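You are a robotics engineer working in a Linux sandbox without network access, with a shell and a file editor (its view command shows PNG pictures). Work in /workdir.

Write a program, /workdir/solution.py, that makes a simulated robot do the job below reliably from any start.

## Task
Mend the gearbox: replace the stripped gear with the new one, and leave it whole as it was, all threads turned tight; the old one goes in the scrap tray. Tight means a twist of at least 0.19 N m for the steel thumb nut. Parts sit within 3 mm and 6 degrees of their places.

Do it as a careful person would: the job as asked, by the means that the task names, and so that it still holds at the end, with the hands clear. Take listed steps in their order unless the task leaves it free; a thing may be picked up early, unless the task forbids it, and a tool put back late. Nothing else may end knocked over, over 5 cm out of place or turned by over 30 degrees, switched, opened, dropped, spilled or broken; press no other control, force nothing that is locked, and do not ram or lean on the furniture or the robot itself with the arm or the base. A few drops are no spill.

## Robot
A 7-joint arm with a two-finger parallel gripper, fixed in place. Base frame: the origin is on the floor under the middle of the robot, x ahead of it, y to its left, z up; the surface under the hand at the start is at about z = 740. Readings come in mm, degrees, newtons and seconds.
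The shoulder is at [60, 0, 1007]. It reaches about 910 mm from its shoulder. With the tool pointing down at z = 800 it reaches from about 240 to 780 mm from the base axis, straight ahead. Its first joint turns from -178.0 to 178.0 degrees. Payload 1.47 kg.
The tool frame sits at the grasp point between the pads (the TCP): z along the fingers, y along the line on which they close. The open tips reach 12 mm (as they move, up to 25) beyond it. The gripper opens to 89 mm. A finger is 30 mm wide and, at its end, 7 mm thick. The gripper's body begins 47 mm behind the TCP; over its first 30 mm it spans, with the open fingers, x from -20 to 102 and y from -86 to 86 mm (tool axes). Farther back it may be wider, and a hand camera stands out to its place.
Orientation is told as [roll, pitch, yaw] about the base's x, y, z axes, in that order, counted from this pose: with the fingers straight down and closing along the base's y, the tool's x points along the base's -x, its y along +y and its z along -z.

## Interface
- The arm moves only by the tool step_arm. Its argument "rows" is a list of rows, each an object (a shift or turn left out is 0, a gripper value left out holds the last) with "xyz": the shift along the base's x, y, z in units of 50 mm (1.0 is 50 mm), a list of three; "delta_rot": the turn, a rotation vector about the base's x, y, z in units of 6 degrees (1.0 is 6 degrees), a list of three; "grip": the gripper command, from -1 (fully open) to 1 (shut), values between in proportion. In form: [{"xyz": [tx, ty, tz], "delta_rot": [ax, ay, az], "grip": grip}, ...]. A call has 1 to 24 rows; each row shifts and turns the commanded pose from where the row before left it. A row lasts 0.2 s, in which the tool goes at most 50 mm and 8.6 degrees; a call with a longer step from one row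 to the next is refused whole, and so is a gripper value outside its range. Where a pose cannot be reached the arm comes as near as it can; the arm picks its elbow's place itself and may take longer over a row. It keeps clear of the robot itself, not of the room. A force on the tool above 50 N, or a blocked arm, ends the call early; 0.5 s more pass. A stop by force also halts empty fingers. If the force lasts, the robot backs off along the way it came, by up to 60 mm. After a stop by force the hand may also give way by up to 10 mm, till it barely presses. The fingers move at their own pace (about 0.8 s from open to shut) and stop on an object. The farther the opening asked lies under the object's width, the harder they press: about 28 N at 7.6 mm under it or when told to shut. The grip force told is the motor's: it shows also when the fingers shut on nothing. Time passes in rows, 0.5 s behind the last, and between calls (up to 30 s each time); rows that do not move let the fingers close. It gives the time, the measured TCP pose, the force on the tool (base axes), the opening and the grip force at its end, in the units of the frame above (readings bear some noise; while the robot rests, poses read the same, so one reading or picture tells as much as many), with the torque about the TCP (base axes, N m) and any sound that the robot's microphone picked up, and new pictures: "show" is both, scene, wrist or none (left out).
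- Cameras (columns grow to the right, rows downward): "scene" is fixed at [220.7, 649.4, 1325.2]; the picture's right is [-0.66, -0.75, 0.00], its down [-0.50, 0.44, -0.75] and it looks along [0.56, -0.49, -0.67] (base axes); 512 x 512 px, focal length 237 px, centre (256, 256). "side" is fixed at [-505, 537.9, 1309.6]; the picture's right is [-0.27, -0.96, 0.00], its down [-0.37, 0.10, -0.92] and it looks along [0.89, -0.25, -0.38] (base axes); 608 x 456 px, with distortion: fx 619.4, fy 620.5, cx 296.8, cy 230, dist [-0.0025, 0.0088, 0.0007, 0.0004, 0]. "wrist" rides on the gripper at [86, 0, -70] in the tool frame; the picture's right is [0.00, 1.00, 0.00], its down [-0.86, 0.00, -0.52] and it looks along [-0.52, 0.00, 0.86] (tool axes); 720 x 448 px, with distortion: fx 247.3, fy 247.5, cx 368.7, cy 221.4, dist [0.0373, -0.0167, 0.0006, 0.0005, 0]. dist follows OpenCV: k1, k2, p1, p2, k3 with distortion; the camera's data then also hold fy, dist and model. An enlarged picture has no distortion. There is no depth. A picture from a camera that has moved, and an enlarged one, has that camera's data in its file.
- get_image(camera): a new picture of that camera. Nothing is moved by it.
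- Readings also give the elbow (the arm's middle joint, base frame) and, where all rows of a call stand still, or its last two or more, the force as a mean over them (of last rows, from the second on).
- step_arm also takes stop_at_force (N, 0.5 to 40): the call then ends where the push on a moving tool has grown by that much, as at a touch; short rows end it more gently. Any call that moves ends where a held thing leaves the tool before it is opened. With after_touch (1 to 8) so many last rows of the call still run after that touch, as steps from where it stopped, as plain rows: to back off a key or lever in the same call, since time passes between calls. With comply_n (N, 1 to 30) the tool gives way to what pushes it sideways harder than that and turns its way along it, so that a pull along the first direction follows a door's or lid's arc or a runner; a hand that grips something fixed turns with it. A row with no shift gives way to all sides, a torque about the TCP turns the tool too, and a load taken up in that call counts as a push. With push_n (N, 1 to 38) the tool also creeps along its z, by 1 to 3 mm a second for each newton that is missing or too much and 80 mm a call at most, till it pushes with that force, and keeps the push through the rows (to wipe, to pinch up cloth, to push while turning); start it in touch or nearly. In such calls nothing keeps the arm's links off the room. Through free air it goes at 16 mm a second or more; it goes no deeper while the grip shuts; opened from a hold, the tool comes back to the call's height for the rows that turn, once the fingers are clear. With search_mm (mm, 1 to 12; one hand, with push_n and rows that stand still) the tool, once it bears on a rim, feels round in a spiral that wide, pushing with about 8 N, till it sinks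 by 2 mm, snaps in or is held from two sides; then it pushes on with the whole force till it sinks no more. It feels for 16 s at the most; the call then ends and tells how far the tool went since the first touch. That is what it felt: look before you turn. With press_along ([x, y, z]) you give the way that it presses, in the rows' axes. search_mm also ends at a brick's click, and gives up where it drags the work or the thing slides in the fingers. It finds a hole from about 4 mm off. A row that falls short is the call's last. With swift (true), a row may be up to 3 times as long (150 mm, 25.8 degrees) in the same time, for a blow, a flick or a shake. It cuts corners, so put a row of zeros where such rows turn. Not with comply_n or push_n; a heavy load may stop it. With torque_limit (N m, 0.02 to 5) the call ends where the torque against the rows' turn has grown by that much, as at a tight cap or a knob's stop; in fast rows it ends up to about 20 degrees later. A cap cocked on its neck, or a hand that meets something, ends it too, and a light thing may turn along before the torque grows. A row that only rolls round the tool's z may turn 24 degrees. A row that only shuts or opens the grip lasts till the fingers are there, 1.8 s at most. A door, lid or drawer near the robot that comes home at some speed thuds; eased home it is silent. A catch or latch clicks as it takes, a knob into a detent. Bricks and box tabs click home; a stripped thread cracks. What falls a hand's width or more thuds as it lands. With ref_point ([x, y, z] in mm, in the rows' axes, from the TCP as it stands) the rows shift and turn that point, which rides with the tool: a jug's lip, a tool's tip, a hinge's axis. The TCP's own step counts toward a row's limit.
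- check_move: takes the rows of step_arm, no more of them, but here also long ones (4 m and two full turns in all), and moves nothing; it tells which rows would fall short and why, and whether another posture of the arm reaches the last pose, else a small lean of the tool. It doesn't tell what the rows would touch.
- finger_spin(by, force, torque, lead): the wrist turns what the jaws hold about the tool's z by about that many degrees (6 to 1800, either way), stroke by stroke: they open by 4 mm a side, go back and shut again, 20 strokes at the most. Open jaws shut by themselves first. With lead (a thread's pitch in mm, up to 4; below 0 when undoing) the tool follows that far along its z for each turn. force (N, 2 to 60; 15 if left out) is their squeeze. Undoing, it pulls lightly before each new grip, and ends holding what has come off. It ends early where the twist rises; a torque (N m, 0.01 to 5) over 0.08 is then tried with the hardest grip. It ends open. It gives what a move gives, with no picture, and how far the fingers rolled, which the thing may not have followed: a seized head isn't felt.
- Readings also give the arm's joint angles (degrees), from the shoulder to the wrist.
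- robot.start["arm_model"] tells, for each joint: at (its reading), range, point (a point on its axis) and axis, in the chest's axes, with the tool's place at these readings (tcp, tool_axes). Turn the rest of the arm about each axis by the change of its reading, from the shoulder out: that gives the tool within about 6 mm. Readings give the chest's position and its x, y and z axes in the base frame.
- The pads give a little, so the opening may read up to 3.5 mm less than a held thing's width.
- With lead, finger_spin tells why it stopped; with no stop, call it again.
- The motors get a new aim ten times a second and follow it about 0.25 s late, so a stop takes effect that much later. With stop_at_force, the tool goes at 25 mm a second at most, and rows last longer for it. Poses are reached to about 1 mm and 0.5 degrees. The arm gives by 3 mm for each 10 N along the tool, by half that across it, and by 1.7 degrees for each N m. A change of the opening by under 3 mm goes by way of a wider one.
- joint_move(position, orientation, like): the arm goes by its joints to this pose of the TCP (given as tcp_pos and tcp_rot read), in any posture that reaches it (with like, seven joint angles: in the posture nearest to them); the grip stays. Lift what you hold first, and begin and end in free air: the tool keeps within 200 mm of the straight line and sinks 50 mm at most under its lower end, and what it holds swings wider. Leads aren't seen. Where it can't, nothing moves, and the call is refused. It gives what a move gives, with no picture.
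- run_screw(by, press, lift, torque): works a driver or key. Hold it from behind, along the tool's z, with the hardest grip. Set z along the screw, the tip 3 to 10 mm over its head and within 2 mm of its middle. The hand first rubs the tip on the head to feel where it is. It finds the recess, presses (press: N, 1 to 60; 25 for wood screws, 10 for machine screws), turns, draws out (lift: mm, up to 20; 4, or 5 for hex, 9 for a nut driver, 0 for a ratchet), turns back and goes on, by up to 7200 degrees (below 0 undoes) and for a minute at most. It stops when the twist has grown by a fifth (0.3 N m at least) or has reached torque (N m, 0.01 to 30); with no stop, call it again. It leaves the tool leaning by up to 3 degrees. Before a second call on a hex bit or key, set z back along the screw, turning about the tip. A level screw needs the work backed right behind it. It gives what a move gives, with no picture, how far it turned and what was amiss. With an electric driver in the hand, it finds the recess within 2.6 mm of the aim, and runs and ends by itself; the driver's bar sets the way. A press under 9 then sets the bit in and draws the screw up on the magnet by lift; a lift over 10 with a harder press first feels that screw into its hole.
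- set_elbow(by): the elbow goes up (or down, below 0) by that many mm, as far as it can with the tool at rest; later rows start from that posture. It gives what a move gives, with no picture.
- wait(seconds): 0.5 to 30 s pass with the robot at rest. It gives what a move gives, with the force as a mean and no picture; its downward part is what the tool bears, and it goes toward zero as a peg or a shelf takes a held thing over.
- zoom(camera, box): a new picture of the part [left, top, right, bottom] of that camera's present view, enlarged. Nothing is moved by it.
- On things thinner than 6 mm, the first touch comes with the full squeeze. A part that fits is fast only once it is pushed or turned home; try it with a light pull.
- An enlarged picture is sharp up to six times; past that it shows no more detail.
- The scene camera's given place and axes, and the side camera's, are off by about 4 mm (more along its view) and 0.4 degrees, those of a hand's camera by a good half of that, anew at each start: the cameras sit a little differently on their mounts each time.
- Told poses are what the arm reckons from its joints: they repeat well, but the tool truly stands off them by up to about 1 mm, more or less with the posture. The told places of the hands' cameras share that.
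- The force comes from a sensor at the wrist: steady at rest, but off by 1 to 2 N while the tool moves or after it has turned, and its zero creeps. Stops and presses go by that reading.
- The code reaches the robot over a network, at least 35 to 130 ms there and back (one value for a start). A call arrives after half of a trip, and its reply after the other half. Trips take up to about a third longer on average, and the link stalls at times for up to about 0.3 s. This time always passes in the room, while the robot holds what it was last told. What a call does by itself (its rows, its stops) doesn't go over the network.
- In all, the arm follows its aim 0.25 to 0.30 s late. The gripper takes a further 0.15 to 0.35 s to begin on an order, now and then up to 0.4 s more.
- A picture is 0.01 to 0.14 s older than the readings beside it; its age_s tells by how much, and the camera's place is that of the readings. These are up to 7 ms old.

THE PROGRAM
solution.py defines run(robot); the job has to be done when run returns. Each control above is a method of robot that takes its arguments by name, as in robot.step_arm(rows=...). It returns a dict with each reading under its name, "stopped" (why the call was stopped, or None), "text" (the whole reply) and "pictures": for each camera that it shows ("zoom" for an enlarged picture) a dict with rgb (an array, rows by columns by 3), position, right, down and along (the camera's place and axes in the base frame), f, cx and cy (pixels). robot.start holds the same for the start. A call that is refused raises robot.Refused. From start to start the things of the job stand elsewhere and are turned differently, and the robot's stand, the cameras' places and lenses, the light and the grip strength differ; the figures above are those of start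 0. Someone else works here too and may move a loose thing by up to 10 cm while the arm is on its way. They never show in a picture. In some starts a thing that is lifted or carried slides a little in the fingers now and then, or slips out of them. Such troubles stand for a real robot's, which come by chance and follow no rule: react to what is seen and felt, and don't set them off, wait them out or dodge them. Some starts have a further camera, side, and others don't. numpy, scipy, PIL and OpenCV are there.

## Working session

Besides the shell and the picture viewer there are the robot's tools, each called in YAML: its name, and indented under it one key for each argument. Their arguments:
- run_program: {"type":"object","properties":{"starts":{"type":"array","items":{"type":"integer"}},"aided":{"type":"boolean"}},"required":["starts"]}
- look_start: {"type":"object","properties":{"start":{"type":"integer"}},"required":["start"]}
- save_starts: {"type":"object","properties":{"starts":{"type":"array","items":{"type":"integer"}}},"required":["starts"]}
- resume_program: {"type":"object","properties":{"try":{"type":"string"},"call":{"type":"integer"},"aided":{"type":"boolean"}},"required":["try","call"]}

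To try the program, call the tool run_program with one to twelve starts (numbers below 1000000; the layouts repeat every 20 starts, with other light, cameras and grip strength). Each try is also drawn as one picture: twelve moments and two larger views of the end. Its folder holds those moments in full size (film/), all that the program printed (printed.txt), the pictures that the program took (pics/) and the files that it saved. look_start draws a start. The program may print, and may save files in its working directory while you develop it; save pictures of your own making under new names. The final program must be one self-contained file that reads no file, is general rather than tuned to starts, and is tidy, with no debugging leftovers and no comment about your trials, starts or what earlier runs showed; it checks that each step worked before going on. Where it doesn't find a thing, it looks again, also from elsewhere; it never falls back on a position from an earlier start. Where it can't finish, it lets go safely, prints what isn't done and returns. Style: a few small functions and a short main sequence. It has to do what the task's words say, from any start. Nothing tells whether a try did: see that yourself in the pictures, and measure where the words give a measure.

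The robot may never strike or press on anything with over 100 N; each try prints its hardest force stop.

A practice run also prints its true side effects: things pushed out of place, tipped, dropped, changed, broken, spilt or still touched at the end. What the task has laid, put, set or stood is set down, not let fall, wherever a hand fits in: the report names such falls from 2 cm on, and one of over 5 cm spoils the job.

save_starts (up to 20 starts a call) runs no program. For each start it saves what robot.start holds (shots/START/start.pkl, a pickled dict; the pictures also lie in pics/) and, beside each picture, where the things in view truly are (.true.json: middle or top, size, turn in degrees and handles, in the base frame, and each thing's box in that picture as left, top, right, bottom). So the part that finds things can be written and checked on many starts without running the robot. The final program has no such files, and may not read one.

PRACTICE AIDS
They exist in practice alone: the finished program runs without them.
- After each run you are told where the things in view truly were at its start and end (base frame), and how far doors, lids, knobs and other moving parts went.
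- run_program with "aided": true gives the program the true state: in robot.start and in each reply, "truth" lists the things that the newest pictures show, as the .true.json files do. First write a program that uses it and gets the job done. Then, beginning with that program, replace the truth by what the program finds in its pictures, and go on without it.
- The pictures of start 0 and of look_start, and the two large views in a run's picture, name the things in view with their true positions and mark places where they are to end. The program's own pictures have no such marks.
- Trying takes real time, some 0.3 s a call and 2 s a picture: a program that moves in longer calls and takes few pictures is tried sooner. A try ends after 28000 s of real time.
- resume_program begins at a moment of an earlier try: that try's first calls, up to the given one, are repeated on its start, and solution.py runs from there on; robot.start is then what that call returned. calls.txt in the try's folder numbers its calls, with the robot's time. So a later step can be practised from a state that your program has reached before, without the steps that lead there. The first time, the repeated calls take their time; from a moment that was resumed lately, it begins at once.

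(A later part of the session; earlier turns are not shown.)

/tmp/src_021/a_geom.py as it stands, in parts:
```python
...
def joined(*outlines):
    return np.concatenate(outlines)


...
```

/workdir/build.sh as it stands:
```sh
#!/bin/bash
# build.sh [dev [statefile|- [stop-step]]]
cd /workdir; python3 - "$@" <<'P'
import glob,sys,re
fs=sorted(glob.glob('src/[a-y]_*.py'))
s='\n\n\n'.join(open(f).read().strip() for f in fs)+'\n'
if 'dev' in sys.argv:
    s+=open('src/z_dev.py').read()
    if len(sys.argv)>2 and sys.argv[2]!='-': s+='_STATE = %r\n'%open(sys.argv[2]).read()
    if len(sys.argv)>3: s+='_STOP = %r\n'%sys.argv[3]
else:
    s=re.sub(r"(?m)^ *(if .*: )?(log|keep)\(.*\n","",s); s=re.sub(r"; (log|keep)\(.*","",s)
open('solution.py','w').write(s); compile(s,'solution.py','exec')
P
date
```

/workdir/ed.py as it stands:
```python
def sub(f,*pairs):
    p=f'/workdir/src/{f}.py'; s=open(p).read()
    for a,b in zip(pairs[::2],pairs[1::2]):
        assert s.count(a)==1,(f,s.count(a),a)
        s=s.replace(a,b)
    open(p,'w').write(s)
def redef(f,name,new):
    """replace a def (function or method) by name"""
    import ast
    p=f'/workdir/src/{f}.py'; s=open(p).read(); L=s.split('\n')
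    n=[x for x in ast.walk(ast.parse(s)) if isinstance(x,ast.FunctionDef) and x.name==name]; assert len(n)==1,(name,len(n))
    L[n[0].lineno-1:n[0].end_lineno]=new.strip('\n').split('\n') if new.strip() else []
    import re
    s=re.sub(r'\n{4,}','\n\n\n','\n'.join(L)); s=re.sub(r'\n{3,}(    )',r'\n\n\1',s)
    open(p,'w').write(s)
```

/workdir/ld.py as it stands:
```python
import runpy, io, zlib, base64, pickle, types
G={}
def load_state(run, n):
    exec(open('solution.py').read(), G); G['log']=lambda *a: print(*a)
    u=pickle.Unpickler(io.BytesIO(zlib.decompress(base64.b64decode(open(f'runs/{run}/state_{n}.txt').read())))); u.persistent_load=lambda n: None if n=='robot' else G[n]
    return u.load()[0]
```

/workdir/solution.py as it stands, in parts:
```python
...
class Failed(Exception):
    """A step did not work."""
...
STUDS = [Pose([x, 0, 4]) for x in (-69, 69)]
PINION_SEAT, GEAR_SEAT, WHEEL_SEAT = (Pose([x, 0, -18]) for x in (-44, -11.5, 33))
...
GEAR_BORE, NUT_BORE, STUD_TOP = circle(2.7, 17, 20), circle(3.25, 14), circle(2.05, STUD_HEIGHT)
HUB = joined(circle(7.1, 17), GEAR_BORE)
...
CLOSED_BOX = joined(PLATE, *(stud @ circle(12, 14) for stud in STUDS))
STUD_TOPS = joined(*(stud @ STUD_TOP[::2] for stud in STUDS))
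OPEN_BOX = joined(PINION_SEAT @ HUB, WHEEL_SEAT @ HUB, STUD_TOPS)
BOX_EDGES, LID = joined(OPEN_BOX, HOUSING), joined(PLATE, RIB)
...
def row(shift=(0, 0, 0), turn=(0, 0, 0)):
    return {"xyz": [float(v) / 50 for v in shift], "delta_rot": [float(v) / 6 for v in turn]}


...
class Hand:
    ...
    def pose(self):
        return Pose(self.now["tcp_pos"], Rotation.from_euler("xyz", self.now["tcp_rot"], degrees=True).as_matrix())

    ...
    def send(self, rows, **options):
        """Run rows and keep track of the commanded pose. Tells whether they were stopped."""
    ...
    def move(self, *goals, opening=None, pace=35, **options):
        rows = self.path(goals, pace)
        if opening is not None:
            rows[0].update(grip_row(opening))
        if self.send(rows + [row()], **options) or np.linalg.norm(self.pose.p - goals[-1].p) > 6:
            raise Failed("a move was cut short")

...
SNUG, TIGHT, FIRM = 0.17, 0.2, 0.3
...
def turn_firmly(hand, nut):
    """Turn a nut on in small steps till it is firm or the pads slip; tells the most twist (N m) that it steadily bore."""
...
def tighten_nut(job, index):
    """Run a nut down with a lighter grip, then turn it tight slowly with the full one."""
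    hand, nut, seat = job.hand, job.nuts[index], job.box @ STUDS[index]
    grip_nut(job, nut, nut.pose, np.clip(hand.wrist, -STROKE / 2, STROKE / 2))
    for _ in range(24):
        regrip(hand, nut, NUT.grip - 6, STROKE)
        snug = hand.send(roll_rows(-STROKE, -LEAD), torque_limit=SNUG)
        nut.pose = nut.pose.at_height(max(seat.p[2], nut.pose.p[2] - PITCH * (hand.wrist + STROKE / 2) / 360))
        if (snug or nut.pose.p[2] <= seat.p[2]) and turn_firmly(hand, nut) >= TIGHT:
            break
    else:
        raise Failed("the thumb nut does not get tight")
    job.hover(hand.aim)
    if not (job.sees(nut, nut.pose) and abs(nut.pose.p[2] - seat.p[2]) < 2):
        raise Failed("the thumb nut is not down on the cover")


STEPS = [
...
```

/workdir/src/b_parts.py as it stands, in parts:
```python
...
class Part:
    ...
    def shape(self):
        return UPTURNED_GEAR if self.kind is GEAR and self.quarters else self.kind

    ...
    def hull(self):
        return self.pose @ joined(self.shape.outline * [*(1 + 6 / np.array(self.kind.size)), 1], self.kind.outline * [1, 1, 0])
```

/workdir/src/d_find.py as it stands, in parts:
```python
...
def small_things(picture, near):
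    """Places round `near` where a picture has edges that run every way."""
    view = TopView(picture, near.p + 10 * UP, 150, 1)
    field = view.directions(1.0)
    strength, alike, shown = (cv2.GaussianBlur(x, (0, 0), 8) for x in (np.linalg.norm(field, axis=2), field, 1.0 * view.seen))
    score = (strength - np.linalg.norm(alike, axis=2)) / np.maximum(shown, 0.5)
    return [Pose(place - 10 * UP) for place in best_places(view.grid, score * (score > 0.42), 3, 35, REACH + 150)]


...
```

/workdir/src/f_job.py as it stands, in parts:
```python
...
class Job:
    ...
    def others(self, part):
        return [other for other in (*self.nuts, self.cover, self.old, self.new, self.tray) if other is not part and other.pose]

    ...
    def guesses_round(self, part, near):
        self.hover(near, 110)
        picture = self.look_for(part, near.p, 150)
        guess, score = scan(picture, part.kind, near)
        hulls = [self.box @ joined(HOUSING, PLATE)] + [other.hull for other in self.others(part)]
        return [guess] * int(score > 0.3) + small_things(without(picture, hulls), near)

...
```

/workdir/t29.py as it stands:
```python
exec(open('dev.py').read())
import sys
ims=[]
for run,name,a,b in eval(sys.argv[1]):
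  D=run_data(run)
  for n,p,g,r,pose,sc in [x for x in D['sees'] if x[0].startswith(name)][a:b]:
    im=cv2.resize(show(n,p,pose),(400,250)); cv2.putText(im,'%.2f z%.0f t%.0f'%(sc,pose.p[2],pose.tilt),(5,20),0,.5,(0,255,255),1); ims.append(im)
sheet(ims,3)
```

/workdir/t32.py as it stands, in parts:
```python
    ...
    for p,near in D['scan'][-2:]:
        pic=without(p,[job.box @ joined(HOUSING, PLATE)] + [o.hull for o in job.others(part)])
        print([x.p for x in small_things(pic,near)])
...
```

View /workdir/my/m.png

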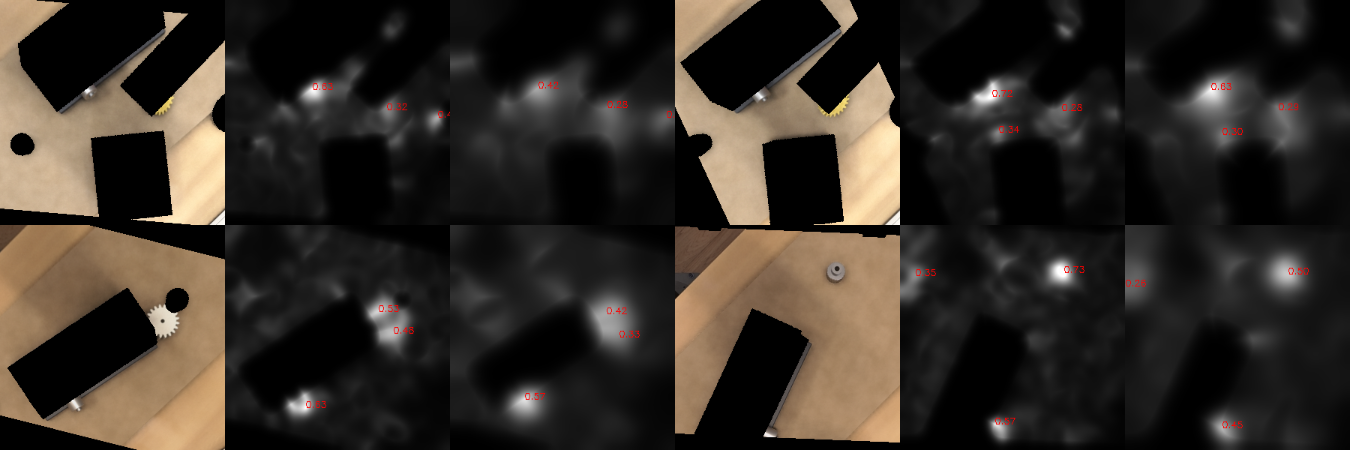

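```bash
cd /workdir && python3 - <<'P'
from ed import *
sub('b_parts',"joined(self.shape.outline * [*(1 + 6 / np.array(self.kind.size)), 1], self.kind.outline * [1, 1, 0])","joined(self.shape.outline * [1.2, 1.2, 1], self.kind.outline * [1, 1, 0])")
sub('d_find',"score * (score > 0.42), 3, 35","score * (score > 0.42), 7, 35")
sub('f_job',"[other.hull for other in self.others(part)]\n        return [guess]","[other.hull for other in self.others(part) if other.kind.waists]\n        return [guess]")
P
./build.sh dev; sed -i 's/for o in job.others(part)\])/for o in job.others(part) if o.kind.waists])/' t32.py; python3 t32.py;  sed -n 274,290p runs/023_start0/log.txt | cut -c1-230
```

```text
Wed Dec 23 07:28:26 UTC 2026
[array([508.38, 253.19, 750.4 ]), array([530.38, 218.19, 750.4 ]), array([427.38, 248.19, 750.4 ]), array([521.38, 401.19, 750.4 ]), array([514.38, 317.19, 750.4 ]), array([445.38, 325.19, 750.4 ]), array([453.38, 410.19, 750.4 ])]
[array([444.38, 426.19, 750.4 ]), array([433.38, 257.19, 750.4 ]), array([447.38, 331.19, 750.4 ]), array([511.38, 258.19, 750.4 ]), array([521.38, 403.19, 750.4 ]), array([528.38, 221.19, 750.4 ])]
[array([407.11, 474.21, 750.1 ]), array([504.11, 346.21, 750.1 ]), array([524.11, 375.21, 750.1 ])]
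[array([559.47, 188.67, 749.6 ]), array([467.47, 390.67, 749.6 ])]
238 t508 675.5 208.4 778.3 | 0.0 -0.1 127.0 F 0.0 -0.5 0.2 Mz 0.0 w 34.7 0 q7 69 stop_a=5
239 t509 675.4 208.4 778.2 | 0.0 -0.1 127.0 F -0.1 -0.1 0.1 Mz 0.0 w 25.0 28 q7 69
240 t511 675.7 208.6 798.6 | -0.1 -0.1 127.0 F 0.2 -0.2 -0.5 Mz -0.01 w 25.0 28 q7 70 stop_a=10
241 t513 602.7 258.1 872.0 | 0.1 -0.2 133.6 F -1.0 2.7 0.6 Mz 0.0 w 0.0 23 q7 71 stopped in row 7: the held thing left the tool; the commanded pose is now the measured one
    TROUBLE a move was cut short
242 t515 612.7 248.4 871.1 | 0.2 0.1 147.9 F 0.2 -0.1 -0.1 Mz -0.01 w 59.7 0 q7 56
    off [ 2.8 -5.6 -0.6] [-0.22  0.02 -0.51]
    TROUBLE a move was cut short
243 t516 609.6 254.8 872.2 | -0.3 0.2 148.4 F 0.2 -0.2 -0.4 Mz -0.01 w 59.7 0 q7 56
    sees thumb nut [590.72 257.6  748.44] [-12.35  -0.58  -2.26] tilt 6.05 score 0.33 
245 t522 603.4 258.1 982.6 | -0.2 0.3 -94.6 F -0.2 0.1 0.2 Mz 0.01 w 59.7 0 q7 -55
    scan [(array([674.99, 209.88, 739.7 ]), 0.96), (array([672.37, 214.61, 750.7 ]), 0.99), (array([670.79, 218.81, 759.7 ]), 0.96), (array([668.17, 224.06, 770.7 ]), 0.95), (array([664.49, 231.93, 787.7 ]), 0.83), (array([661.34,
247 t526 672.6 214.5 872.4 | -0.2 0.2 -64.2 F -0.5 0.0 0.5 Mz 0.0 w 59.7 0 q7 -89
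    sees thumb nut [672.43 213.96 750.5 ] [ 0.06 -0.65 -0.2 ] tilt 0.81 score 0.9 
249 t530 560.8 283.6 872.5 | -0.2 0.0 -175.3 F -0.1 0.0 -0.5 Mz -0.01 w 59.7 0 q7 27
    stud [-0.47  0.01  0.  ] 0.99
251 t532 672.5 214.1 871.4 | -0.2 -0.1 175.5 F 0.4 -0.3 -0.6 Mz 0.0 w 59.7 0 q7 24
```

```bash
cd /workdir && python3 - <<'P'
from ed import *
sub('e_hand','''            raise Failed("a move was cut short")''','''            self.send([row()])
            self.aim = self.pose
            raise Failed("a move was cut short")''')
sub('g_steps','''        if (snug or nut.pose.p[2] <= seat.p[2]) and turn_firmly(hand, nut) >= TIGHT:
            break
''','''        twist = turn_firmly(hand, nut) if snug or nut.pose.p[2] <= seat.p[2] else 0
        if twist >= TIGHT:
            break
''','''        raise Failed("the thumb nut is not down on the cover")
''','''        raise Failed("the thumb nut is not down on the cover")
    print(f"Thumb nut {index + 1} is tightened to {twist:.2f} N m.")
''')
sub('b_parts',"STUD_TOPS = joined(*(stud @ STUD_TOP[::2] for stud in STUDS))\nOPEN_BOX = joined(PINION_SEAT @ HUB, WHEEL_SEAT @ HUB, STUD_TOPS)","OPEN_BOX = joined(PINION_SEAT @ HUB, WHEEL_SEAT @ HUB, *(stud @ STUD_TOP[::2] for stud in STUDS))")
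P
./build.sh && python3 - <<'P'
import ast,re,collections
s=open('/workdir/solution.py').read(); t=ast.parse(s)
names=collections.Counter(re.findall(r'[A-Za-z_]\w*',s))
defs=[n.name for n in ast.walk(t) if isinstance(n,(ast.FunctionDef,ast.ClassDef))]+[n.id for n in ast.walk(t) if isinstance(n,ast.Name) and isinstance(n.ctx,ast.Store)]+[n.attr for n in ast.walk(t) if isinstance(n,ast.Attribute) and isinstance(n.ctx,ast.Store)]
print('once:',sorted({d for d in defs if names[d]<2}))
for f in ast.walk(t):
    if isinstance(f,ast.FunctionDef):
        st={n.id for n in ast.walk(f) if isinstance(n,ast.Name) and isinstance(n.ctx,ast.Store)}|{a.arg for a in f.args.args}; ld={n.id for n in ast.walk(f) if isinstance(n,ast.Name) and isinstance(n.ctx,ast.Load)}
        if st-ld-{'_','self'}: print(f.name,st-ld-{'_'})
import builtins
allst={n.id for n in ast.walk(t) if isinstance(n,ast.Name) and isinstance(n.ctx,ast.Store)}|{n.arg for n in ast.walk(t) if isinstance(n,ast.arg)}|set(defs)|set(dir(builtins))|{'np','cv2','namedtuple','least_squares','Rotation'}
print('undefined',{n.id for n in ast.walk(t) if isinstance(n,ast.Name)}-allst)
print(len(s.split('\n')),'lines; long:',sum(len(l)>130 for l in s.split('\n')), max(map(len,s.split('\n'))))
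P
./build.sh dev
```

```text
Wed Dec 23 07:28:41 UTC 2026
once: ['__matmul__']
undefined {'trouble'}
1393 lines; long: 1 135
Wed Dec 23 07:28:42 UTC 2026
```

run_program:
  starts: [40,41,42,43,44,45,46,47,48,49,50,51]

```text
start 40: the program ran to its end; ended at 628 s after 329 calls; force stops 0; side effects: none; picture: runs/024_start40/film.png
truly, at the start (base frame, mm): gearbox housing middle [564.0, 287.0, 784.0], turned -35.0 degrees; brass pinion middle [525.0, 308.0, 796.0], turned -35.0 degrees; large gear middle [588.0, 263.0, 796.0], turned -35.0 degrees; new gear middle [734.0, 144.0, 759.0], turned 57.0 degrees; gear cover middle [561.0, 282.0, 815.0], turned -35.0 degrees; steel thumb nut middle [504.0, 322.0, 817.0], turned -35.0 degrees; steel thumb nut middle [617.0, 242.0, 817.0], turned -35.0 degrees; stripped gear middle [552.0, 290.0, 796.0], turned -35.0 degrees; scrap top [426.0, 409.0, 755.0], turned 98.0 degrees; brown work mat middle [527.0, 286.0, 745.0], turned -45.0 degrees; scrap tray middle [426.0, 409.0, 765.0], turned 98.0 degrees
truly, at the end (base frame, mm): gearbox housing middle [564.0, 288.0, 784.0], turned -36.0 degrees; brass pinion middle [525.0, 308.0, 796.0], turned -35.0 degrees; large gear middle [588.0, 264.0, 796.0], turned -36.0 degrees; new gear middle [552.0, 289.0, 796.0], turned -18.0 degrees; gear cover middle [561.0, 283.0, 815.0], turned -36.0 degrees; steel thumb nut middle [505.0, 323.0, 817.0], turned 119.0 degrees; steel thumb nut middle [617.0, 243.0, 817.0], turned -70.0 degrees; stripped gear middle [429.0, 410.0, 763.0], turned -16.0 degrees; scrap top [426.0, 409.0, 755.0], turned 98.0 degrees; brown work mat middle [527.0, 287.0, 745.0], turned -45.0 degrees; scrap tray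 middle [426.0, 409.0, 765.0], turned 98.0 degrees; gearbox leaflet middle [807.0, 469.0, 873.0], turned -34.0 degrees
fit the cover: the cover does not go on
fit the cover: the cover does not go on
Thumb nut 1 is tightened to 0.31 N m.
Thumb nut 2 is tightened to 0.28 N m.
The gearbox is mended.

start 41: the program ran to its end; ended at 818 s after 527 calls; force stops 0; side effects: none; picture: runs/024_start41/film.png
truly, at the start (base frame, mm): gearbox housing middle [312.0, 323.0, 784.0], turned -62.0 degrees; brass pinion middle [287.0, 359.0, 796.0], turned -62.0 degrees; large gear middle [322.0, 291.0, 796.0], turned -62.0 degrees; new gear middle [366.0, 466.0, 759.0], turned 53.0 degrees; gear cover middle [307.0, 320.0, 815.0], turned -62.0 degrees; steel thumb nut middle [275.0, 381.0, 817.0], turned -62.0 degrees; steel thumb nut middle [339.0, 259.0, 817.0], turned -62.0 degrees; stripped gear middle [303.0, 330.0, 796.0], turned -62.0 degrees; scrap top [455.0, 425.0, 752.0], turned -117.0 degrees; brown work mat middle [349.0, 328.0, 745.0], turned -45.0 degrees; scrap tray middle [456.0, 426.0, 762.0], turned -117.0 degrees; gearbox leaflet middle [642.0, 528.0, 873.0], turned -46.0 degrees
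truly, at the end (base frame, mm): gearbox housing middle [311.0, 321.0, 784.0], turned -63.0 degrees; brass pinion middle [286.0, 357.0, 796.0], turned -63.0 degrees; large gear middle [321.0, 289.0, 796.0], turned -63.0 degrees; new gear middle [300.0, 328.0, 796.0], turned 45.0 degrees; gear cover middle [306.0, 318.0, 815.0], turned -63.0 degrees; steel thumb nut middle [274.0, 380.0, 817.0], turned 106.0 degrees; steel thumb nut middle [337.0, 257.0, 817.0], turned 127.0 degrees; stripped gear middle [456.0, 424.0, 761.0], turned -178.0 degrees; scrap top [457.0, 427.0, 752.0], turned -118.0 degrees; brown work mat middle [349.0, 328.0, 745.0], turned -45.0 degrees; scrap tray middle [458.0, 428.0, 762.0], turned -118.0 degrees; gearbox leaflet middle [642.0, 528.0, 873.0], turned -46.0 degrees
Thumb nut 1 is tightened to 0.37 N m.
start the second nut: the grip has missed
Thumb nut 2 is tightened to 0.31 N m.
The gearbox is mended.

start 42: the program ran to its end; ended at 623 s after 302 calls; force stops 0; side effects: none; picture: runs/024_start42/film.png
truly, at the start (base frame, mm): gearbox housing middle [527.0, 205.0, 784.0], turned -57.0 degrees; brass pinion middle [498.0, 239.0, 796.0], turned -57.0 degrees; large gear middle [540.0, 174.0, 796.0], turned -57.0 degrees; new gear middle [585.0, 329.0, 748.0], turned 112.0 degrees; gear cover middle [522.0, 202.0, 815.0], turned -57.0 degrees; steel thumb nut middle [484.0, 260.0, 817.0], turned -57.0 degrees; steel thumb nut middle [560.0, 144.0, 817.0], turned -57.0 degrees; stripped gear middle [517.0, 212.0, 796.0], turned -57.0 degrees; scrap top [396.0, 358.0, 755.0], turned -37.0 degrees; brown work mat middle [525.0, 189.0, 745.0], turned -37.0 degrees
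truly, at the end (base frame, mm): gearbox housing middle [526.0, 204.0, 784.0], turned -57.0 degrees; brass pinion middle [497.0, 237.0, 796.0], turned -57.0 degrees; large gear middle [539.0, 173.0, 796.0], turned -57.0 degrees; new gear middle [515.0, 210.0, 796.0], turned -3.0 degrees; gear cover middle [521.0, 201.0, 815.0], turned -57.0 degrees; steel thumb nut middle [484.0, 258.0, 817.0], turned 113.0 degrees; steel thumb nut middle [559.0, 143.0, 817.0], turned -84.0 degrees; stripped gear middle [397.0, 360.0, 763.0], turned -32.0 degrees; scrap top [396.0, 358.0, 755.0], turned -37.0 degrees; brown work mat middle [526.0, 190.0, 745.0], turned -37.0 degrees; scrap tray middle [396.0, 358.0, 765.0], turned -37.0 degrees; gearbox leaflet middle [666.0, 503.0, 873.0], turned -51.0 degrees
Thumb nut 1 is tightened to 0.29 N m.
Thumb nut 2 is tightened to 0.34 N m.
The gearbox is mended.

start 43: the program ran to its end; ended at 584 s after 310 calls; force stops 0; side effects: none; picture: runs/024_start43/film.png
truly, at the start (base frame, mm): gearbox housing middle [447.0, 269.0, 784.0], turned -73.0 degrees; brass pinion middle [429.0, 310.0, 796.0], turned -73.0 degrees; large gear middle [451.0, 236.0, 796.0], turned -73.0 degrees; new gear middle [530.0, 138.0, 759.0], turned 15.0 degrees; gear cover middle [442.0, 267.0, 815.0], turned -73.0 degrees; steel thumb nut middle [422.0, 334.0, 817.0], turned -73.0 degrees; steel thumb nut middle [462.0, 201.0, 817.0], turned -73.0 degrees; stripped gear middle [439.0, 279.0, 796.0], turned -73.0 degrees; scrap top [351.0, 432.0, 755.0], turned -46.0 degrees; brown work mat middle [453.0, 246.0, 745.0], turned -46.0 degrees; scrap tray middle [351.0, 432.0, 765.0], turned -46.0 degrees
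truly, at the end (base frame, mm): gearbox housing middle [446.0, 268.0, 784.0], turned -73.0 degrees; brass pinion middle [428.0, 309.0, 796.0], turned -73.0 degrees; large gear middle [450.0, 235.0, 796.0], turned -73.0 degrees; new gear middle [437.0, 278.0, 796.0], turned 125.0 degrees; gear cover middle [441.0, 267.0, 815.0], turned -73.0 degrees; steel thumb nut middle [420.0, 333.0, 817.0], turned 108.0 degrees; steel thumb nut middle [460.0, 201.0, 817.0], turned -116.0 degrees; stripped gear middle [353.0, 433.0, 763.0], turned -55.0 degrees; scrap top [351.0, 432.0, 755.0], turned -46.0 degrees; brown work mat middle [453.0, 246.0, 745.0], turned -46.0 degrees; scrap tray middle [351.0, 432.0, 765.0], turned -46.0 degrees; gearbox leaflet middle [684.0, 448.0, 873.0], turned -62.0 degrees
Thumb nut 1 is tightened to 0.29 N m.
Thumb nut 2 is tightened to 0.31 N m.
The gearbox is mended.

start 44: the program ran to its end; ended at 593 s after 302 calls; force stops 0; side effects: none; picture: runs/024_start44/film.png
truly, at the start (base frame, mm): gearbox housing middle [439.0, 194.0, 784.0], turned -38.0 degrees; brass pinion middle [400.0, 216.0, 796.0], turned -38.0 degrees; large gear middle [461.0, 169.0, 796.0], turned -38.0 degrees; new gear middle [622.0, 276.0, 755.0], turned -48.0 degrees; gear cover middle [435.0, 189.0, 815.0], turned -38.0 degrees; steel thumb nut middle [381.0, 232.0, 817.0], turned -38.0 degrees; steel thumb nut middle [489.0, 146.0, 817.0], turned -38.0 degrees; stripped gear middle [427.0, 197.0, 796.0], turned -38.0 degrees; scrap top [484.0, 364.0, 755.0], turned -96.0 degrees; brown work mat middle [437.0, 254.0, 745.0], turned -42.0 degrees; scrap tray middle [484.0, 364.0, 765.0], turned -96.0 degrees
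truly, at the end (base frame, mm): gearbox housing middle [438.0, 195.0, 784.0], turned -38.0 degrees; brass pinion middle [400.0, 217.0, 796.0], turned -38.0 degrees; large gear middle [461.0, 170.0, 796.0], turned -38.0 degrees; new gear middle [426.0, 197.0, 796.0], turned -147.0 degrees; gear cover middle [434.0, 191.0, 815.0], turned -38.0 degrees; steel thumb nut middle [380.0, 233.0, 817.0], turned 129.0 degrees; steel thumb nut middle [489.0, 148.0, 817.0], turned -85.0 degrees; stripped gear middle [485.0, 364.0, 763.0], turned 148.0 degrees; scrap top [485.0, 364.0, 755.0], turned -96.0 degrees; brown work mat middle [437.0, 255.0, 745.0], turned -42.0 degrees; scrap tray middle [485.0, 364.0, 765.0], turned -96.0 degrees; gearbox leaflet middle [661.0, 507.0, 873.0], turned -44.0 degrees
Thumb nut 1 is tightened to 0.27 N m.
Thumb nut 2 is tightened to 0.30 N m.
The gearbox is mended.

start 45: the program ran to its end; ended at 554 s after 279 calls; force stops 0; side effects: none; picture: runs/024_start45/film.png
truly, at the start (base frame, mm): gearbox housing middle [412.0, 373.0, 784.0], turned -50.0 degrees; brass pinion middle [379.0, 403.0, 796.0], turned -50.0 degrees; large gear middle [429.0, 344.0, 796.0], turned -50.0 degrees; new gear middle [590.0, 308.0, 759.0], turned -11.0 degrees; gear cover middle [408.0, 370.0, 815.0], turned -50.0 degrees; steel thumb nut middle [363.0, 422.0, 817.0], turned -50.0 degrees; steel thumb nut middle [452.0, 317.0, 817.0], turned -50.0 degrees; stripped gear middle [401.0, 379.0, 796.0], turned -50.0 degrees; scrap top [430.0, 549.0, 755.0], turned -8.0 degrees; brown work mat middle [449.0, 393.0, 745.0], turned -37.0 degrees; scrap tray middle [430.0, 549.0, 765.0], turned -8.0 degrees
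truly, at the end (base frame, mm): gearbox housing middle [412.0, 372.0, 784.0], turned -51.0 degrees; brass pinion middle [380.0, 403.0, 796.0], turned -52.0 degrees; large gear middle [428.0, 343.0, 796.0], turned -51.0 degrees; new gear middle [400.0, 378.0, 796.0], turned 93.0 degrees; gear cover middle [408.0, 368.0, 815.0], turned -51.0 degrees; steel thumb nut middle [364.0, 422.0, 817.0], turned 101.0 degrees; steel thumb nut middle [451.0, 315.0, 817.0], turned -118.0 degrees; stripped gear middle [429.0, 548.0, 763.0], turned 120.0 degrees; scrap top [430.0, 549.0, 755.0], turned -8.0 degrees; brown work mat middle [449.0, 394.0, 745.0], turned -37.0 degrees; scrap tray middle [430.0, 549.0, 765.0], turned -8.0 degrees; gearbox leaflet middle [641.0, 639.0, 873.0], turned -34.0 degrees
Thumb nut 1 is tightened to 0.33 N m.
Thumb nut 2 is tightened to 0.34 N m.
The gearbox is mended.

start 46: the program ran to its end; ended at 608 s after 325 calls; force stops 0; side effects: none; picture: runs/024_start46/film.png
truly, at the start (base frame, mm): gearbox housing middle [473.0, 355.0, 784.0], turned -102.0 degrees; brass pinion middle [476.0, 399.0, 796.0], turned -102.0 degrees; large gear middle [460.0, 324.0, 796.0], turned -102.0 degrees; new gear middle [564.0, 531.0, 748.0], turned 42.0 degrees; gear cover middle [467.0, 356.0, 815.0], turned -102.0 degrees; steel thumb nut middle [481.0, 423.0, 817.0], turned -102.0 degrees; steel thumb nut middle [453.0, 288.0, 817.0], turned -102.0 degrees; stripped gear middle [471.0, 367.0, 796.0], turned -102.0 degrees; scrap top [406.0, 528.0, 755.0], turned 102.0 degrees; brown work mat middle [459.0, 377.0, 745.0], turned -48.0 degrees
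truly, at the end (base frame, mm): gearbox housing middle [473.0, 355.0, 784.0], turned -102.0 degrees; brass pinion middle [476.0, 399.0, 796.0], turned -102.0 degrees; large gear middle [460.0, 324.0, 796.0], turned -102.0 degrees; new gear middle [469.0, 368.0, 796.0], turned -86.0 degrees; gear cover middle [467.0, 356.0, 815.0], turned -102.0 degrees; steel thumb nut middle [482.0, 424.0, 817.0], turned 105.0 degrees; steel thumb nut middle [452.0, 289.0, 817.0], turned -112.0 degrees; stripped gear middle [408.0, 529.0, 763.0], turned -87.0 degrees; scrap top [406.0, 529.0, 755.0], turned 102.0 degrees; brown work mat middle [459.0, 378.0, 745.0], turned -48.0 degrees; scrap tray middle [406.0, 529.0, 765.0], turned 102.0 degrees
Thumb nut 1 is tightened to 0.23 N m.
Thumb nut 2 is tightened to 0.27 N m.
The gearbox is mended.

start 47: the program ran to its end; ended at 643 s after 320 calls; force stops 0; side effects: none; picture: runs/024_start47/film.png
truly, at the start (base frame, mm): gearbox housing middle [396.0, 304.0, 784.0], turned -47.0 degrees; brass pinion middle [362.0, 332.0, 796.0], turned -47.0 degrees; large gear middle [414.0, 276.0, 796.0], turned -47.0 degrees; new gear middle [552.0, 258.0, 758.0], turned 3.0 degrees; gear cover middle [392.0, 300.0, 815.0], turned -47.0 degrees; steel thumb nut middle [345.0, 351.0, 817.0], turned -47.0 degrees; steel thumb nut middle [439.0, 250.0, 817.0], turned -47.0 degrees; stripped gear middle [385.0, 309.0, 796.0], turned -47.0 degrees; scrap top [266.0, 429.0, 755.0], turned -43.0 degrees; scrap tray middle [266.0, 429.0, 765.0], turned -43.0 degrees; brown work mat middle [378.0, 248.0, 745.0], turned -43.0 degrees; red t-shirt middle [241.0, 731.0, 779.0], its own corners (two of the hem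, then the upper outer ends) [[302.0, 707.0, 745.0], [233.0, 709.0, 745.0], [174.0, 815.0, 745.0], [252.0, 777.0, 745.0]], the middle of its top edge [243.0, 755.0, 823.0], 17% lying open; white basket middle [219.0, 735.0, 770.0], turned -45.0 degrees; gearbox leaflet middle [652.0, 436.0, 873.0], turned -53.0 degrees
truly, at the end (base frame, mm): gearbox housing middle [397.0, 306.0, 784.0], turned -46.0 degrees; brass pinion middle [362.0, 333.0, 796.0], turned -46.0 degrees; large gear middle [415.0, 278.0, 796.0], turned -47.0 degrees; new gear middle [384.0, 310.0, 796.0], turned -64.0 degrees; gear cover middle [392.0, 302.0, 815.0], turned -46.0 degrees; steel thumb nut middle [344.0, 351.0, 817.0], turned 147.0 degrees; steel thumb nut middle [440.0, 252.0, 817.0], turned -75.0 degrees; stripped gear middle [268.0, 431.0, 763.0], turned -22.0 degrees; scrap top [267.0, 430.0, 755.0], turned -43.0 degrees; scrap tray middle [267.0, 430.0, 765.0], turned -43.0 degrees; brown work mat middle [378.0, 249.0, 745.0], turned -43.0 degrees; gearbox leaflet middle [652.0, 436.0, 873.0], turned -53.0 degrees; red t-shirt middle [241.0, 731.0, 779.0], its own corners (two of the hem, then the upper outer ends) [[302.0, 707.0, 745.0], [233.0, 709.0, 745.0], [174.0, 815.0, 745.0], [252.0, 777.0, 745.0]], the middle of its top edge [243.0, 755.0, 823.0], 17% lying open
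fit the cover: the grip has missed
Thumb nut 1 is tightened to 0.29 N m.
Thumb nut 2 is tightened to 0.23 N m.
The gearbox is mended.

start 48: the program ran to its end; ended at 536 s after 246 calls; force stops 0; side effects: none; picture: runs/024_start48/film.png
truly, at the start (base frame, mm): gearbox housing middle [416.0, 411.0, 784.0], turned -34.0 degrees; brass pinion middle [376.0, 431.0, 796.0], turned -34.0 degrees; large gear middle [440.0, 388.0, 796.0], turned -34.0 degrees; new gear middle [614.0, 276.0, 759.0], turned 9.0 degrees; gear cover middle [412.0, 406.0, 815.0], turned -34.0 degrees; steel thumb nut middle [355.0, 445.0, 817.0], turned -34.0 degrees; steel thumb nut middle [470.0, 368.0, 817.0], turned -34.0 degrees; stripped gear middle [403.0, 414.0, 796.0], turned -34.0 degrees; scrap top [392.0, 604.0, 754.0], turned 133.0 degrees
truly, at the end (base frame, mm): gearbox housing middle [414.0, 411.0, 784.0], turned -35.0 degrees; brass pinion middle [375.0, 431.0, 796.0], turned -35.0 degrees; large gear middle [438.0, 387.0, 796.0], turned -35.0 degrees; new gear middle [402.0, 412.0, 796.0], turned -52.0 degrees; gear cover middle [411.0, 406.0, 815.0], turned -35.0 degrees; steel thumb nut middle [285.0, 473.0, 761.0], turned 95.0 degrees; steel thumb nut middle [468.0, 367.0, 817.0], turned -61.0 degrees; stripped gear middle [394.0, 602.0, 762.0], turned 109.0 degrees; scrap top [393.0, 605.0, 753.0], turned 134.0 degrees; brown work mat middle [396.0, 424.0, 745.0], turned -43.0 degrees; scrap tray middle [394.0, 607.0, 763.0], turned 134.0 degrees; gearbox leaflet middle [693.0, 594.0, 873.0], turned -34.0 degrees; white basket middle [219.0, 877.0, 770.0], turned -45.0 degrees
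Thumb nut 1 is tightened to 0.35 N m.
start the second nut: a move was cut short
The thumb nut has slipped out of the fingers.
start the second nut: something is in the way of the thumb nut
start the second nut: something is in the way of the thumb nut
start the second nut: something is in the way of the thumb nut
start the second nut: something is in the way of the thumb nut
Not done: start the second nut; tighten the second nut

start 49: the program ran to its end; ended at 632 s after 321 calls; force stops 0; side effects: none; picture: runs/024_start49/film.png
truly, at the start (base frame, mm): gearbox housing middle [382.0, -31.0, 784.0], turned -81.0 degrees; brass pinion middle [369.0, 12.0, 796.0], turned -81.0 degrees; large gear middle [381.0, -64.0, 796.0], turned -81.0 degrees; new gear middle [490.0, -102.0, 759.0], turned 175.0 degrees; gear cover middle [376.0, -32.0, 815.0], turned -81.0 degrees; steel thumb nut middle [365.0, 37.0, 817.0], turned -81.0 degrees; steel thumb nut middle [387.0, -100.0, 817.0], turned -81.0 degrees; stripped gear middle [375.0, -20.0, 796.0], turned -81.0 degrees; scrap top [444.0, 145.0, 755.0], turned -84.0 degrees; scrap tray middle [444.0, 145.0, 765.0], turned -84.0 degrees; brown work mat middle [411.0, -65.0, 745.0], turned -84.0 degrees
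truly, at the end (base frame, mm): gearbox housing middle [381.0, -30.0, 784.0], turned -82.0 degrees; brass pinion middle [369.0, 13.0, 796.0], turned -82.0 degrees; large gear middle [380.0, -64.0, 796.0], turned -82.0 degrees; new gear middle [374.0, -20.0, 796.0], turned 80.0 degrees; gear cover middle [376.0, -31.0, 815.0], turned -82.0 degrees; steel thumb nut middle [365.0, 37.0, 817.0], turned 52.0 degrees; steel thumb nut middle [385.0, -99.0, 817.0], turned -126.0 degrees; stripped gear middle [445.0, 146.0, 763.0], turned -63.0 degrees; scrap top [444.0, 145.0, 755.0], turned -84.0 degrees; scrap tray middle [444.0, 145.0, 765.0], turned -84.0 degrees; brown work mat middle [412.0, -65.0, 745.0], turned -84.0 degrees; gearbox leaflet middle [741.0, 3.0, 873.0], turned -103.0 degrees
Thumb nut 1 is tightened to 0.28 N m.
start the second nut: the grip has missed
Thumb nut 2 is tightened to 0.28 N m.
The gearbox is mended.

start 50: the program ran to its end; ended at 544 s after 285 calls; force stops 0; side effects: none; picture: runs/024_start50/film.png
truly, at the start (base frame, mm): gearbox housing middle [454.0, 283.0, 784.0], turned -35.0 degrees; large gear middle [478.0, 259.0, 796.0], turned -35.0 degrees; new gear middle [713.0, 199.0, 759.0], turned 48.0 degrees; gear cover middle [451.0, 279.0, 815.0], turned -35.0 degrees; steel thumb nut middle [394.0, 318.0, 817.0], turned -35.0 degrees; steel thumb nut middle [507.0, 239.0, 817.0], turned -35.0 degrees; scrap top [385.0, 469.0, 755.0], turned -48.0 degrees; scrap tray middle [385.0, 469.0, 765.0], turned -48.0 degrees; brown work mat middle [482.0, 280.0, 745.0], turned -48.0 degrees
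truly, at the end (base frame, mm): gearbox housing middle [453.0, 281.0, 784.0], turned -36.0 degrees; large gear middle [476.0, 257.0, 796.0], turned -36.0 degrees; new gear middle [440.0, 283.0, 796.0], turned -17.0 degrees; gear cover middle [449.0, 276.0, 815.0], turned -36.0 degrees; steel thumb nut middle [393.0, 317.0, 817.0], turned 126.0 degrees; steel thumb nut middle [505.0, 236.0, 817.0], turned -83.0 degrees; stripped gear middle [385.0, 470.0, 763.0], turned -19.0 degrees; scrap top [386.0, 470.0, 755.0], turned -48.0 degrees; brown work mat middle [482.0, 281.0, 745.0], turned -48.0 degrees; scrap tray middle [386.0, 470.0, 765.0], turned -48.0 degrees; gearbox leaflet middle [718.0, 466.0, 873.0], turned -32.0 degrees
Thumb nut 1 is tightened to 0.28 N m.
Thumb nut 2 is tightened to 0.30 N m.
The gearbox is mended.

start 51: the program ran to its end; ended at 559 s after 277 calls; force stops 0; side effects: none; picture: runs/024_start51/film.png
truly, at the start (base frame, mm): gearbox housing middle [460.0, 298.0, 784.0], turned -43.0 degrees; brass pinion middle [424.0, 323.0, 796.0], turned -43.0 degrees; large gear middle [480.0, 271.0, 796.0], turned -43.0 degrees; new gear middle [618.0, 293.0, 759.0], turned 55.0 degrees; gear cover middle [456.0, 293.0, 815.0], turned -43.0 degrees; steel thumb nut middle [406.0, 340.0, 817.0], turned -43.0 degrees; steel thumb nut middle [507.0, 246.0, 817.0], turned -43.0 degrees; stripped gear middle [449.0, 302.0, 796.0], turned -43.0 degrees; scrap top [356.0, 457.0, 755.0], turned -43.0 degrees; scrap tray middle [356.0, 457.0, 765.0], turned -43.0 degrees; brown work mat middle [468.0, 276.0, 745.0], turned -43.0 degrees; gearbox leaflet middle [638.0, 574.0, 873.0], turned -60.0 degrees
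truly, at the end (base frame, mm): gearbox housing middle [459.0, 297.0, 784.0], turned -43.0 degrees; brass pinion middle [422.0, 323.0, 796.0], turned -42.0 degrees; large gear middle [479.0, 271.0, 796.0], turned -43.0 degrees; new gear middle [446.0, 301.0, 796.0], turned 12.0 degrees; gear cover middle [455.0, 293.0, 815.0], turned -42.0 degrees; steel thumb nut middle [404.0, 340.0, 817.0], turned 131.0 degrees; steel thumb nut middle [505.0, 246.0, 817.0], turned -73.0 degrees; stripped gear middle [357.0, 459.0, 763.0], turned -22.0 degrees; scrap top [357.0, 457.0, 755.0], turned -43.0 degrees; brown work mat middle [468.0, 277.0, 745.0], turned -43.0 degrees; scrap tray middle [357.0, 457.0, 765.0], turned -43.0 degrees; gearbox leaflet middle [638.0, 574.0, 873.0], turned -60.0 degrees
Thumb nut 1 is tightened to 0.35 N m.
Thumb nut 2 is tightened to 0.32 N m.
The gearbox is mended.
```

```bash
cd /workdir && cp -r src /tmp/src_024; sed -n '/start the second/,$p' runs/024_start48/log.txt | grep -v "^ *off" | sed -n 9,26p | cut -c1-135; echo; sed -n '/= fit the cover/,/start the first/p' runs/024_start40/log.txt | sed -n 10,70p | cut -c1-175 | grep -v "^ *off\|stop_a=10$\|stop_a=5$\|place\|phases"; python3 t29.py "(('024_start48','thu',-6,-3),)"
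```

```text
216 t470 274.2 475.3 778.9 | 0.0 0.1 -56.0 F 0.2 0.2 0.1 Mz 0.0 w 24.1 28 q7 -43
217 t472 273.9 475.3 799.3 | 0.1 0.1 -56.0 F 0.1 -0.3 -0.6 Mz 0.0 w 24.1 28 q7 -45 stop_a=10
218 t474 374.0 425.4 872.6 | -0.1 0.0 -67.6 F 2.2 -2.4 -0.5 Mz -0.03 w 0.0 21 q7 -51 stopped in row 8: the held thing left the tool; th
219 t475 369.9 428.3 873.3 | -0.2 0.2 -67.1 F -0.1 -0.2 -0.1 Mz 0.0 w 0.0 22 q7 -51
    TROUBLE a move was cut short
220 t476 368.3 428.6 872.3 | -0.2 0.2 -36.9 F -0.2 -0.3 -0.3 Mz 0.0 w 59.8 0 q7 -79
    sees thumb nut [372.5  433.94 750.2 ] [ 3.88  5.31 -0.8 ] tilt 2.66 score 0.25 
222 t481 368.6 427.9 981.7 | 0.3 0.3 -65.9 F 0.0 -0.4 -0.3 Mz -0.01 w 59.8 0 q7 -55
    scan [(array([286.73, 473.78, 740.  ]), 0.96), (array([288.3 , 474.83, 751.  ]), 0.98), (array([289.35, 475.88, 760.  ]), 0.94), (a
224 t484 287.8 474.3 871.8 | 0.1 0.1 -50.9 F -0.2 -0.3 0.0 Mz 0.01 w 59.8 0 q7 -54
    sees thumb nut [280.93 471.71 755.51] [-7.37 -3.12  4.51] tilt 40.59 score 0.76 
226 t489 310.3 483.3 871.5 | 0.0 0.1 -27.0 F -0.2 -0.2 -0.6 Mz 0.0 w 35.6 0 q7 -78
227 t492 310.6 483.7 792.9 | -29.2 29.4 -27.0 F -0.3 0.0 0.2 Mz 0.02 w 35.6 0 q7 -97 stop_a=10
228 t494 305.6 482.4 787.1 | -29.1 29.4 -27.0 F 0.4 -0.4 1.2 Mz -0.04 w 35.6 0 q7 -96 stop_a=5 TOUCH
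    TROUBLE something is in the way of the thumb nut
229 t496 322.9 487.7 871.3 | -0.4 0.1 -26.6 F 0.0 -0.4 0.1 Mz -0.02 w 59.8 0 q7 -79
    sees thumb nut [281.31 471.47 755.23] [ 0.37 -0.24 -0.28] tilt 40.21 score 0.81 
231 t501 311.0 483.1 871.0 | -0.4 0.1 -26.1 F 0.6 -0.1 0.1 Mz -0.01 w 35.6 0 q7 -79

150 t307 616.7 241.6 865.0 | 0.2 -0.3 144.0 F 0.0 0.2 -0.5 Mz 0.01 w 14.0 28 q7 59
    grasp cover [ 0.06  0.11 -0.41] slant 0.13 score 0.86
      -> [ -0.18  -0.42 -30.6 ] 0.13
152 t309 559.9 282.6 850.7 | 0.2 -0.2 144.1 F 0.1 0.4 0.0 Mz 0.03 w 14.0 28 q7 65
153 t312 560.3 282.6 843.2 | 0.2 -0.7 144.1 F 0.0 -0.1 0.2 Mz 0.0 w 14.0 28 q7 65 stop_a=4 TOUCH
    lower [ 0.08 -0.25  7.3 ]
    TROUBLE the cover does not go on
154 t314 584.2 144.4 871.0 | 0.2 0.6 144.1 F 0.1 0.0 -0.3 Mz 0.0 w 14.0 28 q7 51
    grasp cover [ 0.57  0.31 -6.48] slant 1.42 score 0.91
      -> [  0.36  -0.13 -37.09] 0.02
157 t318 585.8 144.1 823.1 | 0.5 -1.4 144.1 F -0.2 -0.1 -0.2 Mz 0.01 w 14.0 28 q7 49
158 t320 586.1 144.0 793.5 | 0.5 -1.4 144.1 F 0.1 -0.1 -0.3 Mz -0.01 w 14.0 28 q7 48 stop_a=4
159 t323 586.4 144.0 787.2 | 0.5 -1.3 144.1 F 0.3 0.2 -0.2 Mz -0.01 w 14.0 28 q7 48 stop_a=4 TOUCH
    lower [ 0.49 -0.05 -0.16]
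160 t324 585.4 143.5 787.3 | 0.5 -1.3 144.1 F 0.1 0.2 0.0 Mz -0.01 w 23.9 0 q7 48
161 t325 585.9 144.1 807.2 | 0.5 -1.3 144.1 F 0.0 -0.1 -0.2 Mz -0.01 w 23.9 0 q7 49
162 t326 585.7 143.7 871.6 | -0.2 0.1 144.1 F 0.0 0.2 -0.2 Mz -0.01 w 60.1 0 q7 50
    sees cover [586.13 144.21 750.82] [ 0.82 -0.34  0.69] tilt 0.37 score 0.91 
164 t330 536.5 250.3 870.8 | -0.3 0.1 -125.4 F 0.1 0.0 0.0 Mz -0.01 w 60.1 0 q7 -23
166 t334 585.8 143.7 871.3 | 0.0 0.1 144.3 F -0.1 0.1 0.0 Mz 0.0 w 60.1 0 q7 50
    sees cover [586.17 144.25 751.28] [0.09 0.01 0.98] tilt 0.24 score 0.92 
168 t336 585.8 144.1 871.4 | 0.0 0.1 144.3 F 0.1 0.1 -0.1 Mz 0.0 w 25.2 0 q7 50
171 t343 585.4 144.9 781.0 | 0.0 0.1 144.3 F -0.5 -0.2 0.2 Mz 0.01 w 14.0 28 q7 50
173 t347 615.9 243.1 864.9 | -0.3 0.2 144.8 F 0.0 0.1 -0.3 Mz 0.0 w 14.0 28 q7 58
    grasp cover [-0.75 -0.18 -0.1 ] slant 0.0 score 0.86
      -> [ -1.24  -0.11 -30.7 ] 0.05
175 t349 558.8 284.0 850.9 | -0.3 0.1 144.4 F 0.0 0.2 -0.4 Mz 0.0 w 14.0 28 q7 65
176 t352 559.5 283.5 838.8 | -0.2 0.2 144.4 F 1.0 -1.0 -1.1 Mz 0.0 w 14.0 28 q7 65 stop_a=4 TOUCH
    lower [ 0.07 -0.27  2.8 ]
    TROUBLE the cover does not go on
177 t354 582.6 145.1 872.4 | 0.2 0.0 144.4 F -0.1 -0.2 -0.6 Mz 0.0 w 14.0 28 q7 50
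    grasp cover [ 0.79  0.1  -0.43] slant 0.18 score 0.9
      -> [ -1.26  -0.03 -30.71] 0.05
180 t360 582.8 145.8 787.2 | 0.2 0.0 144.4 F 0.4 -0.1 -0.4 Mz 0.01 w 14.0 28 q7 50 stop_a=4
181 t362 583.1 145.7 781.0 | 0.2 0.0 144.5 F 0.1 0.0 0.1 Mz 0.0 w 14.0 27 q7 50 stop_a=4 TOUCH
    lower [-0.57  0.08 -0.  ]
182 t363 583.1 145.7 781.0 | 0.2 0.0 144.5 F -0.3 0.0 0.1 Mz 0.0 w 23.9 0 q7 50
183 t364 582.9 145.6 800.9 | 0.2 0.0 144.5 F -0.2 -0.1 -0.2 Mz 0.0 w 23.9 0 q7 50
184 t366 582.7 145.7 871.8 | 0.0 0.2 144.4 F -0.1 0.0 -0.5 Mz 0.0 w 60.1 0 q7 50
    sees cover [584.13 145.4  751.04] [0.04 0.5  0.75] tilt 0.46 score 0.91 
186 t369 536.6 250.9 870.8 | 0.0 -0.2 -125.5 F -0.1 0.0 -0.2 Mz -0.01 w 60.1 0 q7 -22
188 t372 583.6 145.3 871.5 | -0.1 0.0 144.6 F 0.0 -0.1 -0.2 Mz -0.01 w 60.1 0 q7 50
    sees cover [584.3  145.48 750.9 ] [ 0.26 -0.    0.6 ] tilt 0.39 score 0.91 
190 t374 583.5 145.4 871.5 | -0.1 0.0 144.7 F -0.1 -0.1 -0.2 Mz -0.01 w 24.7 0 q7 50
193 t381 583.6 145.4 781.1 | -0.1 -0.1 144.6 F 0.3 0.2 0.2 Mz -0.01 w 14.0 27 q7 49
```

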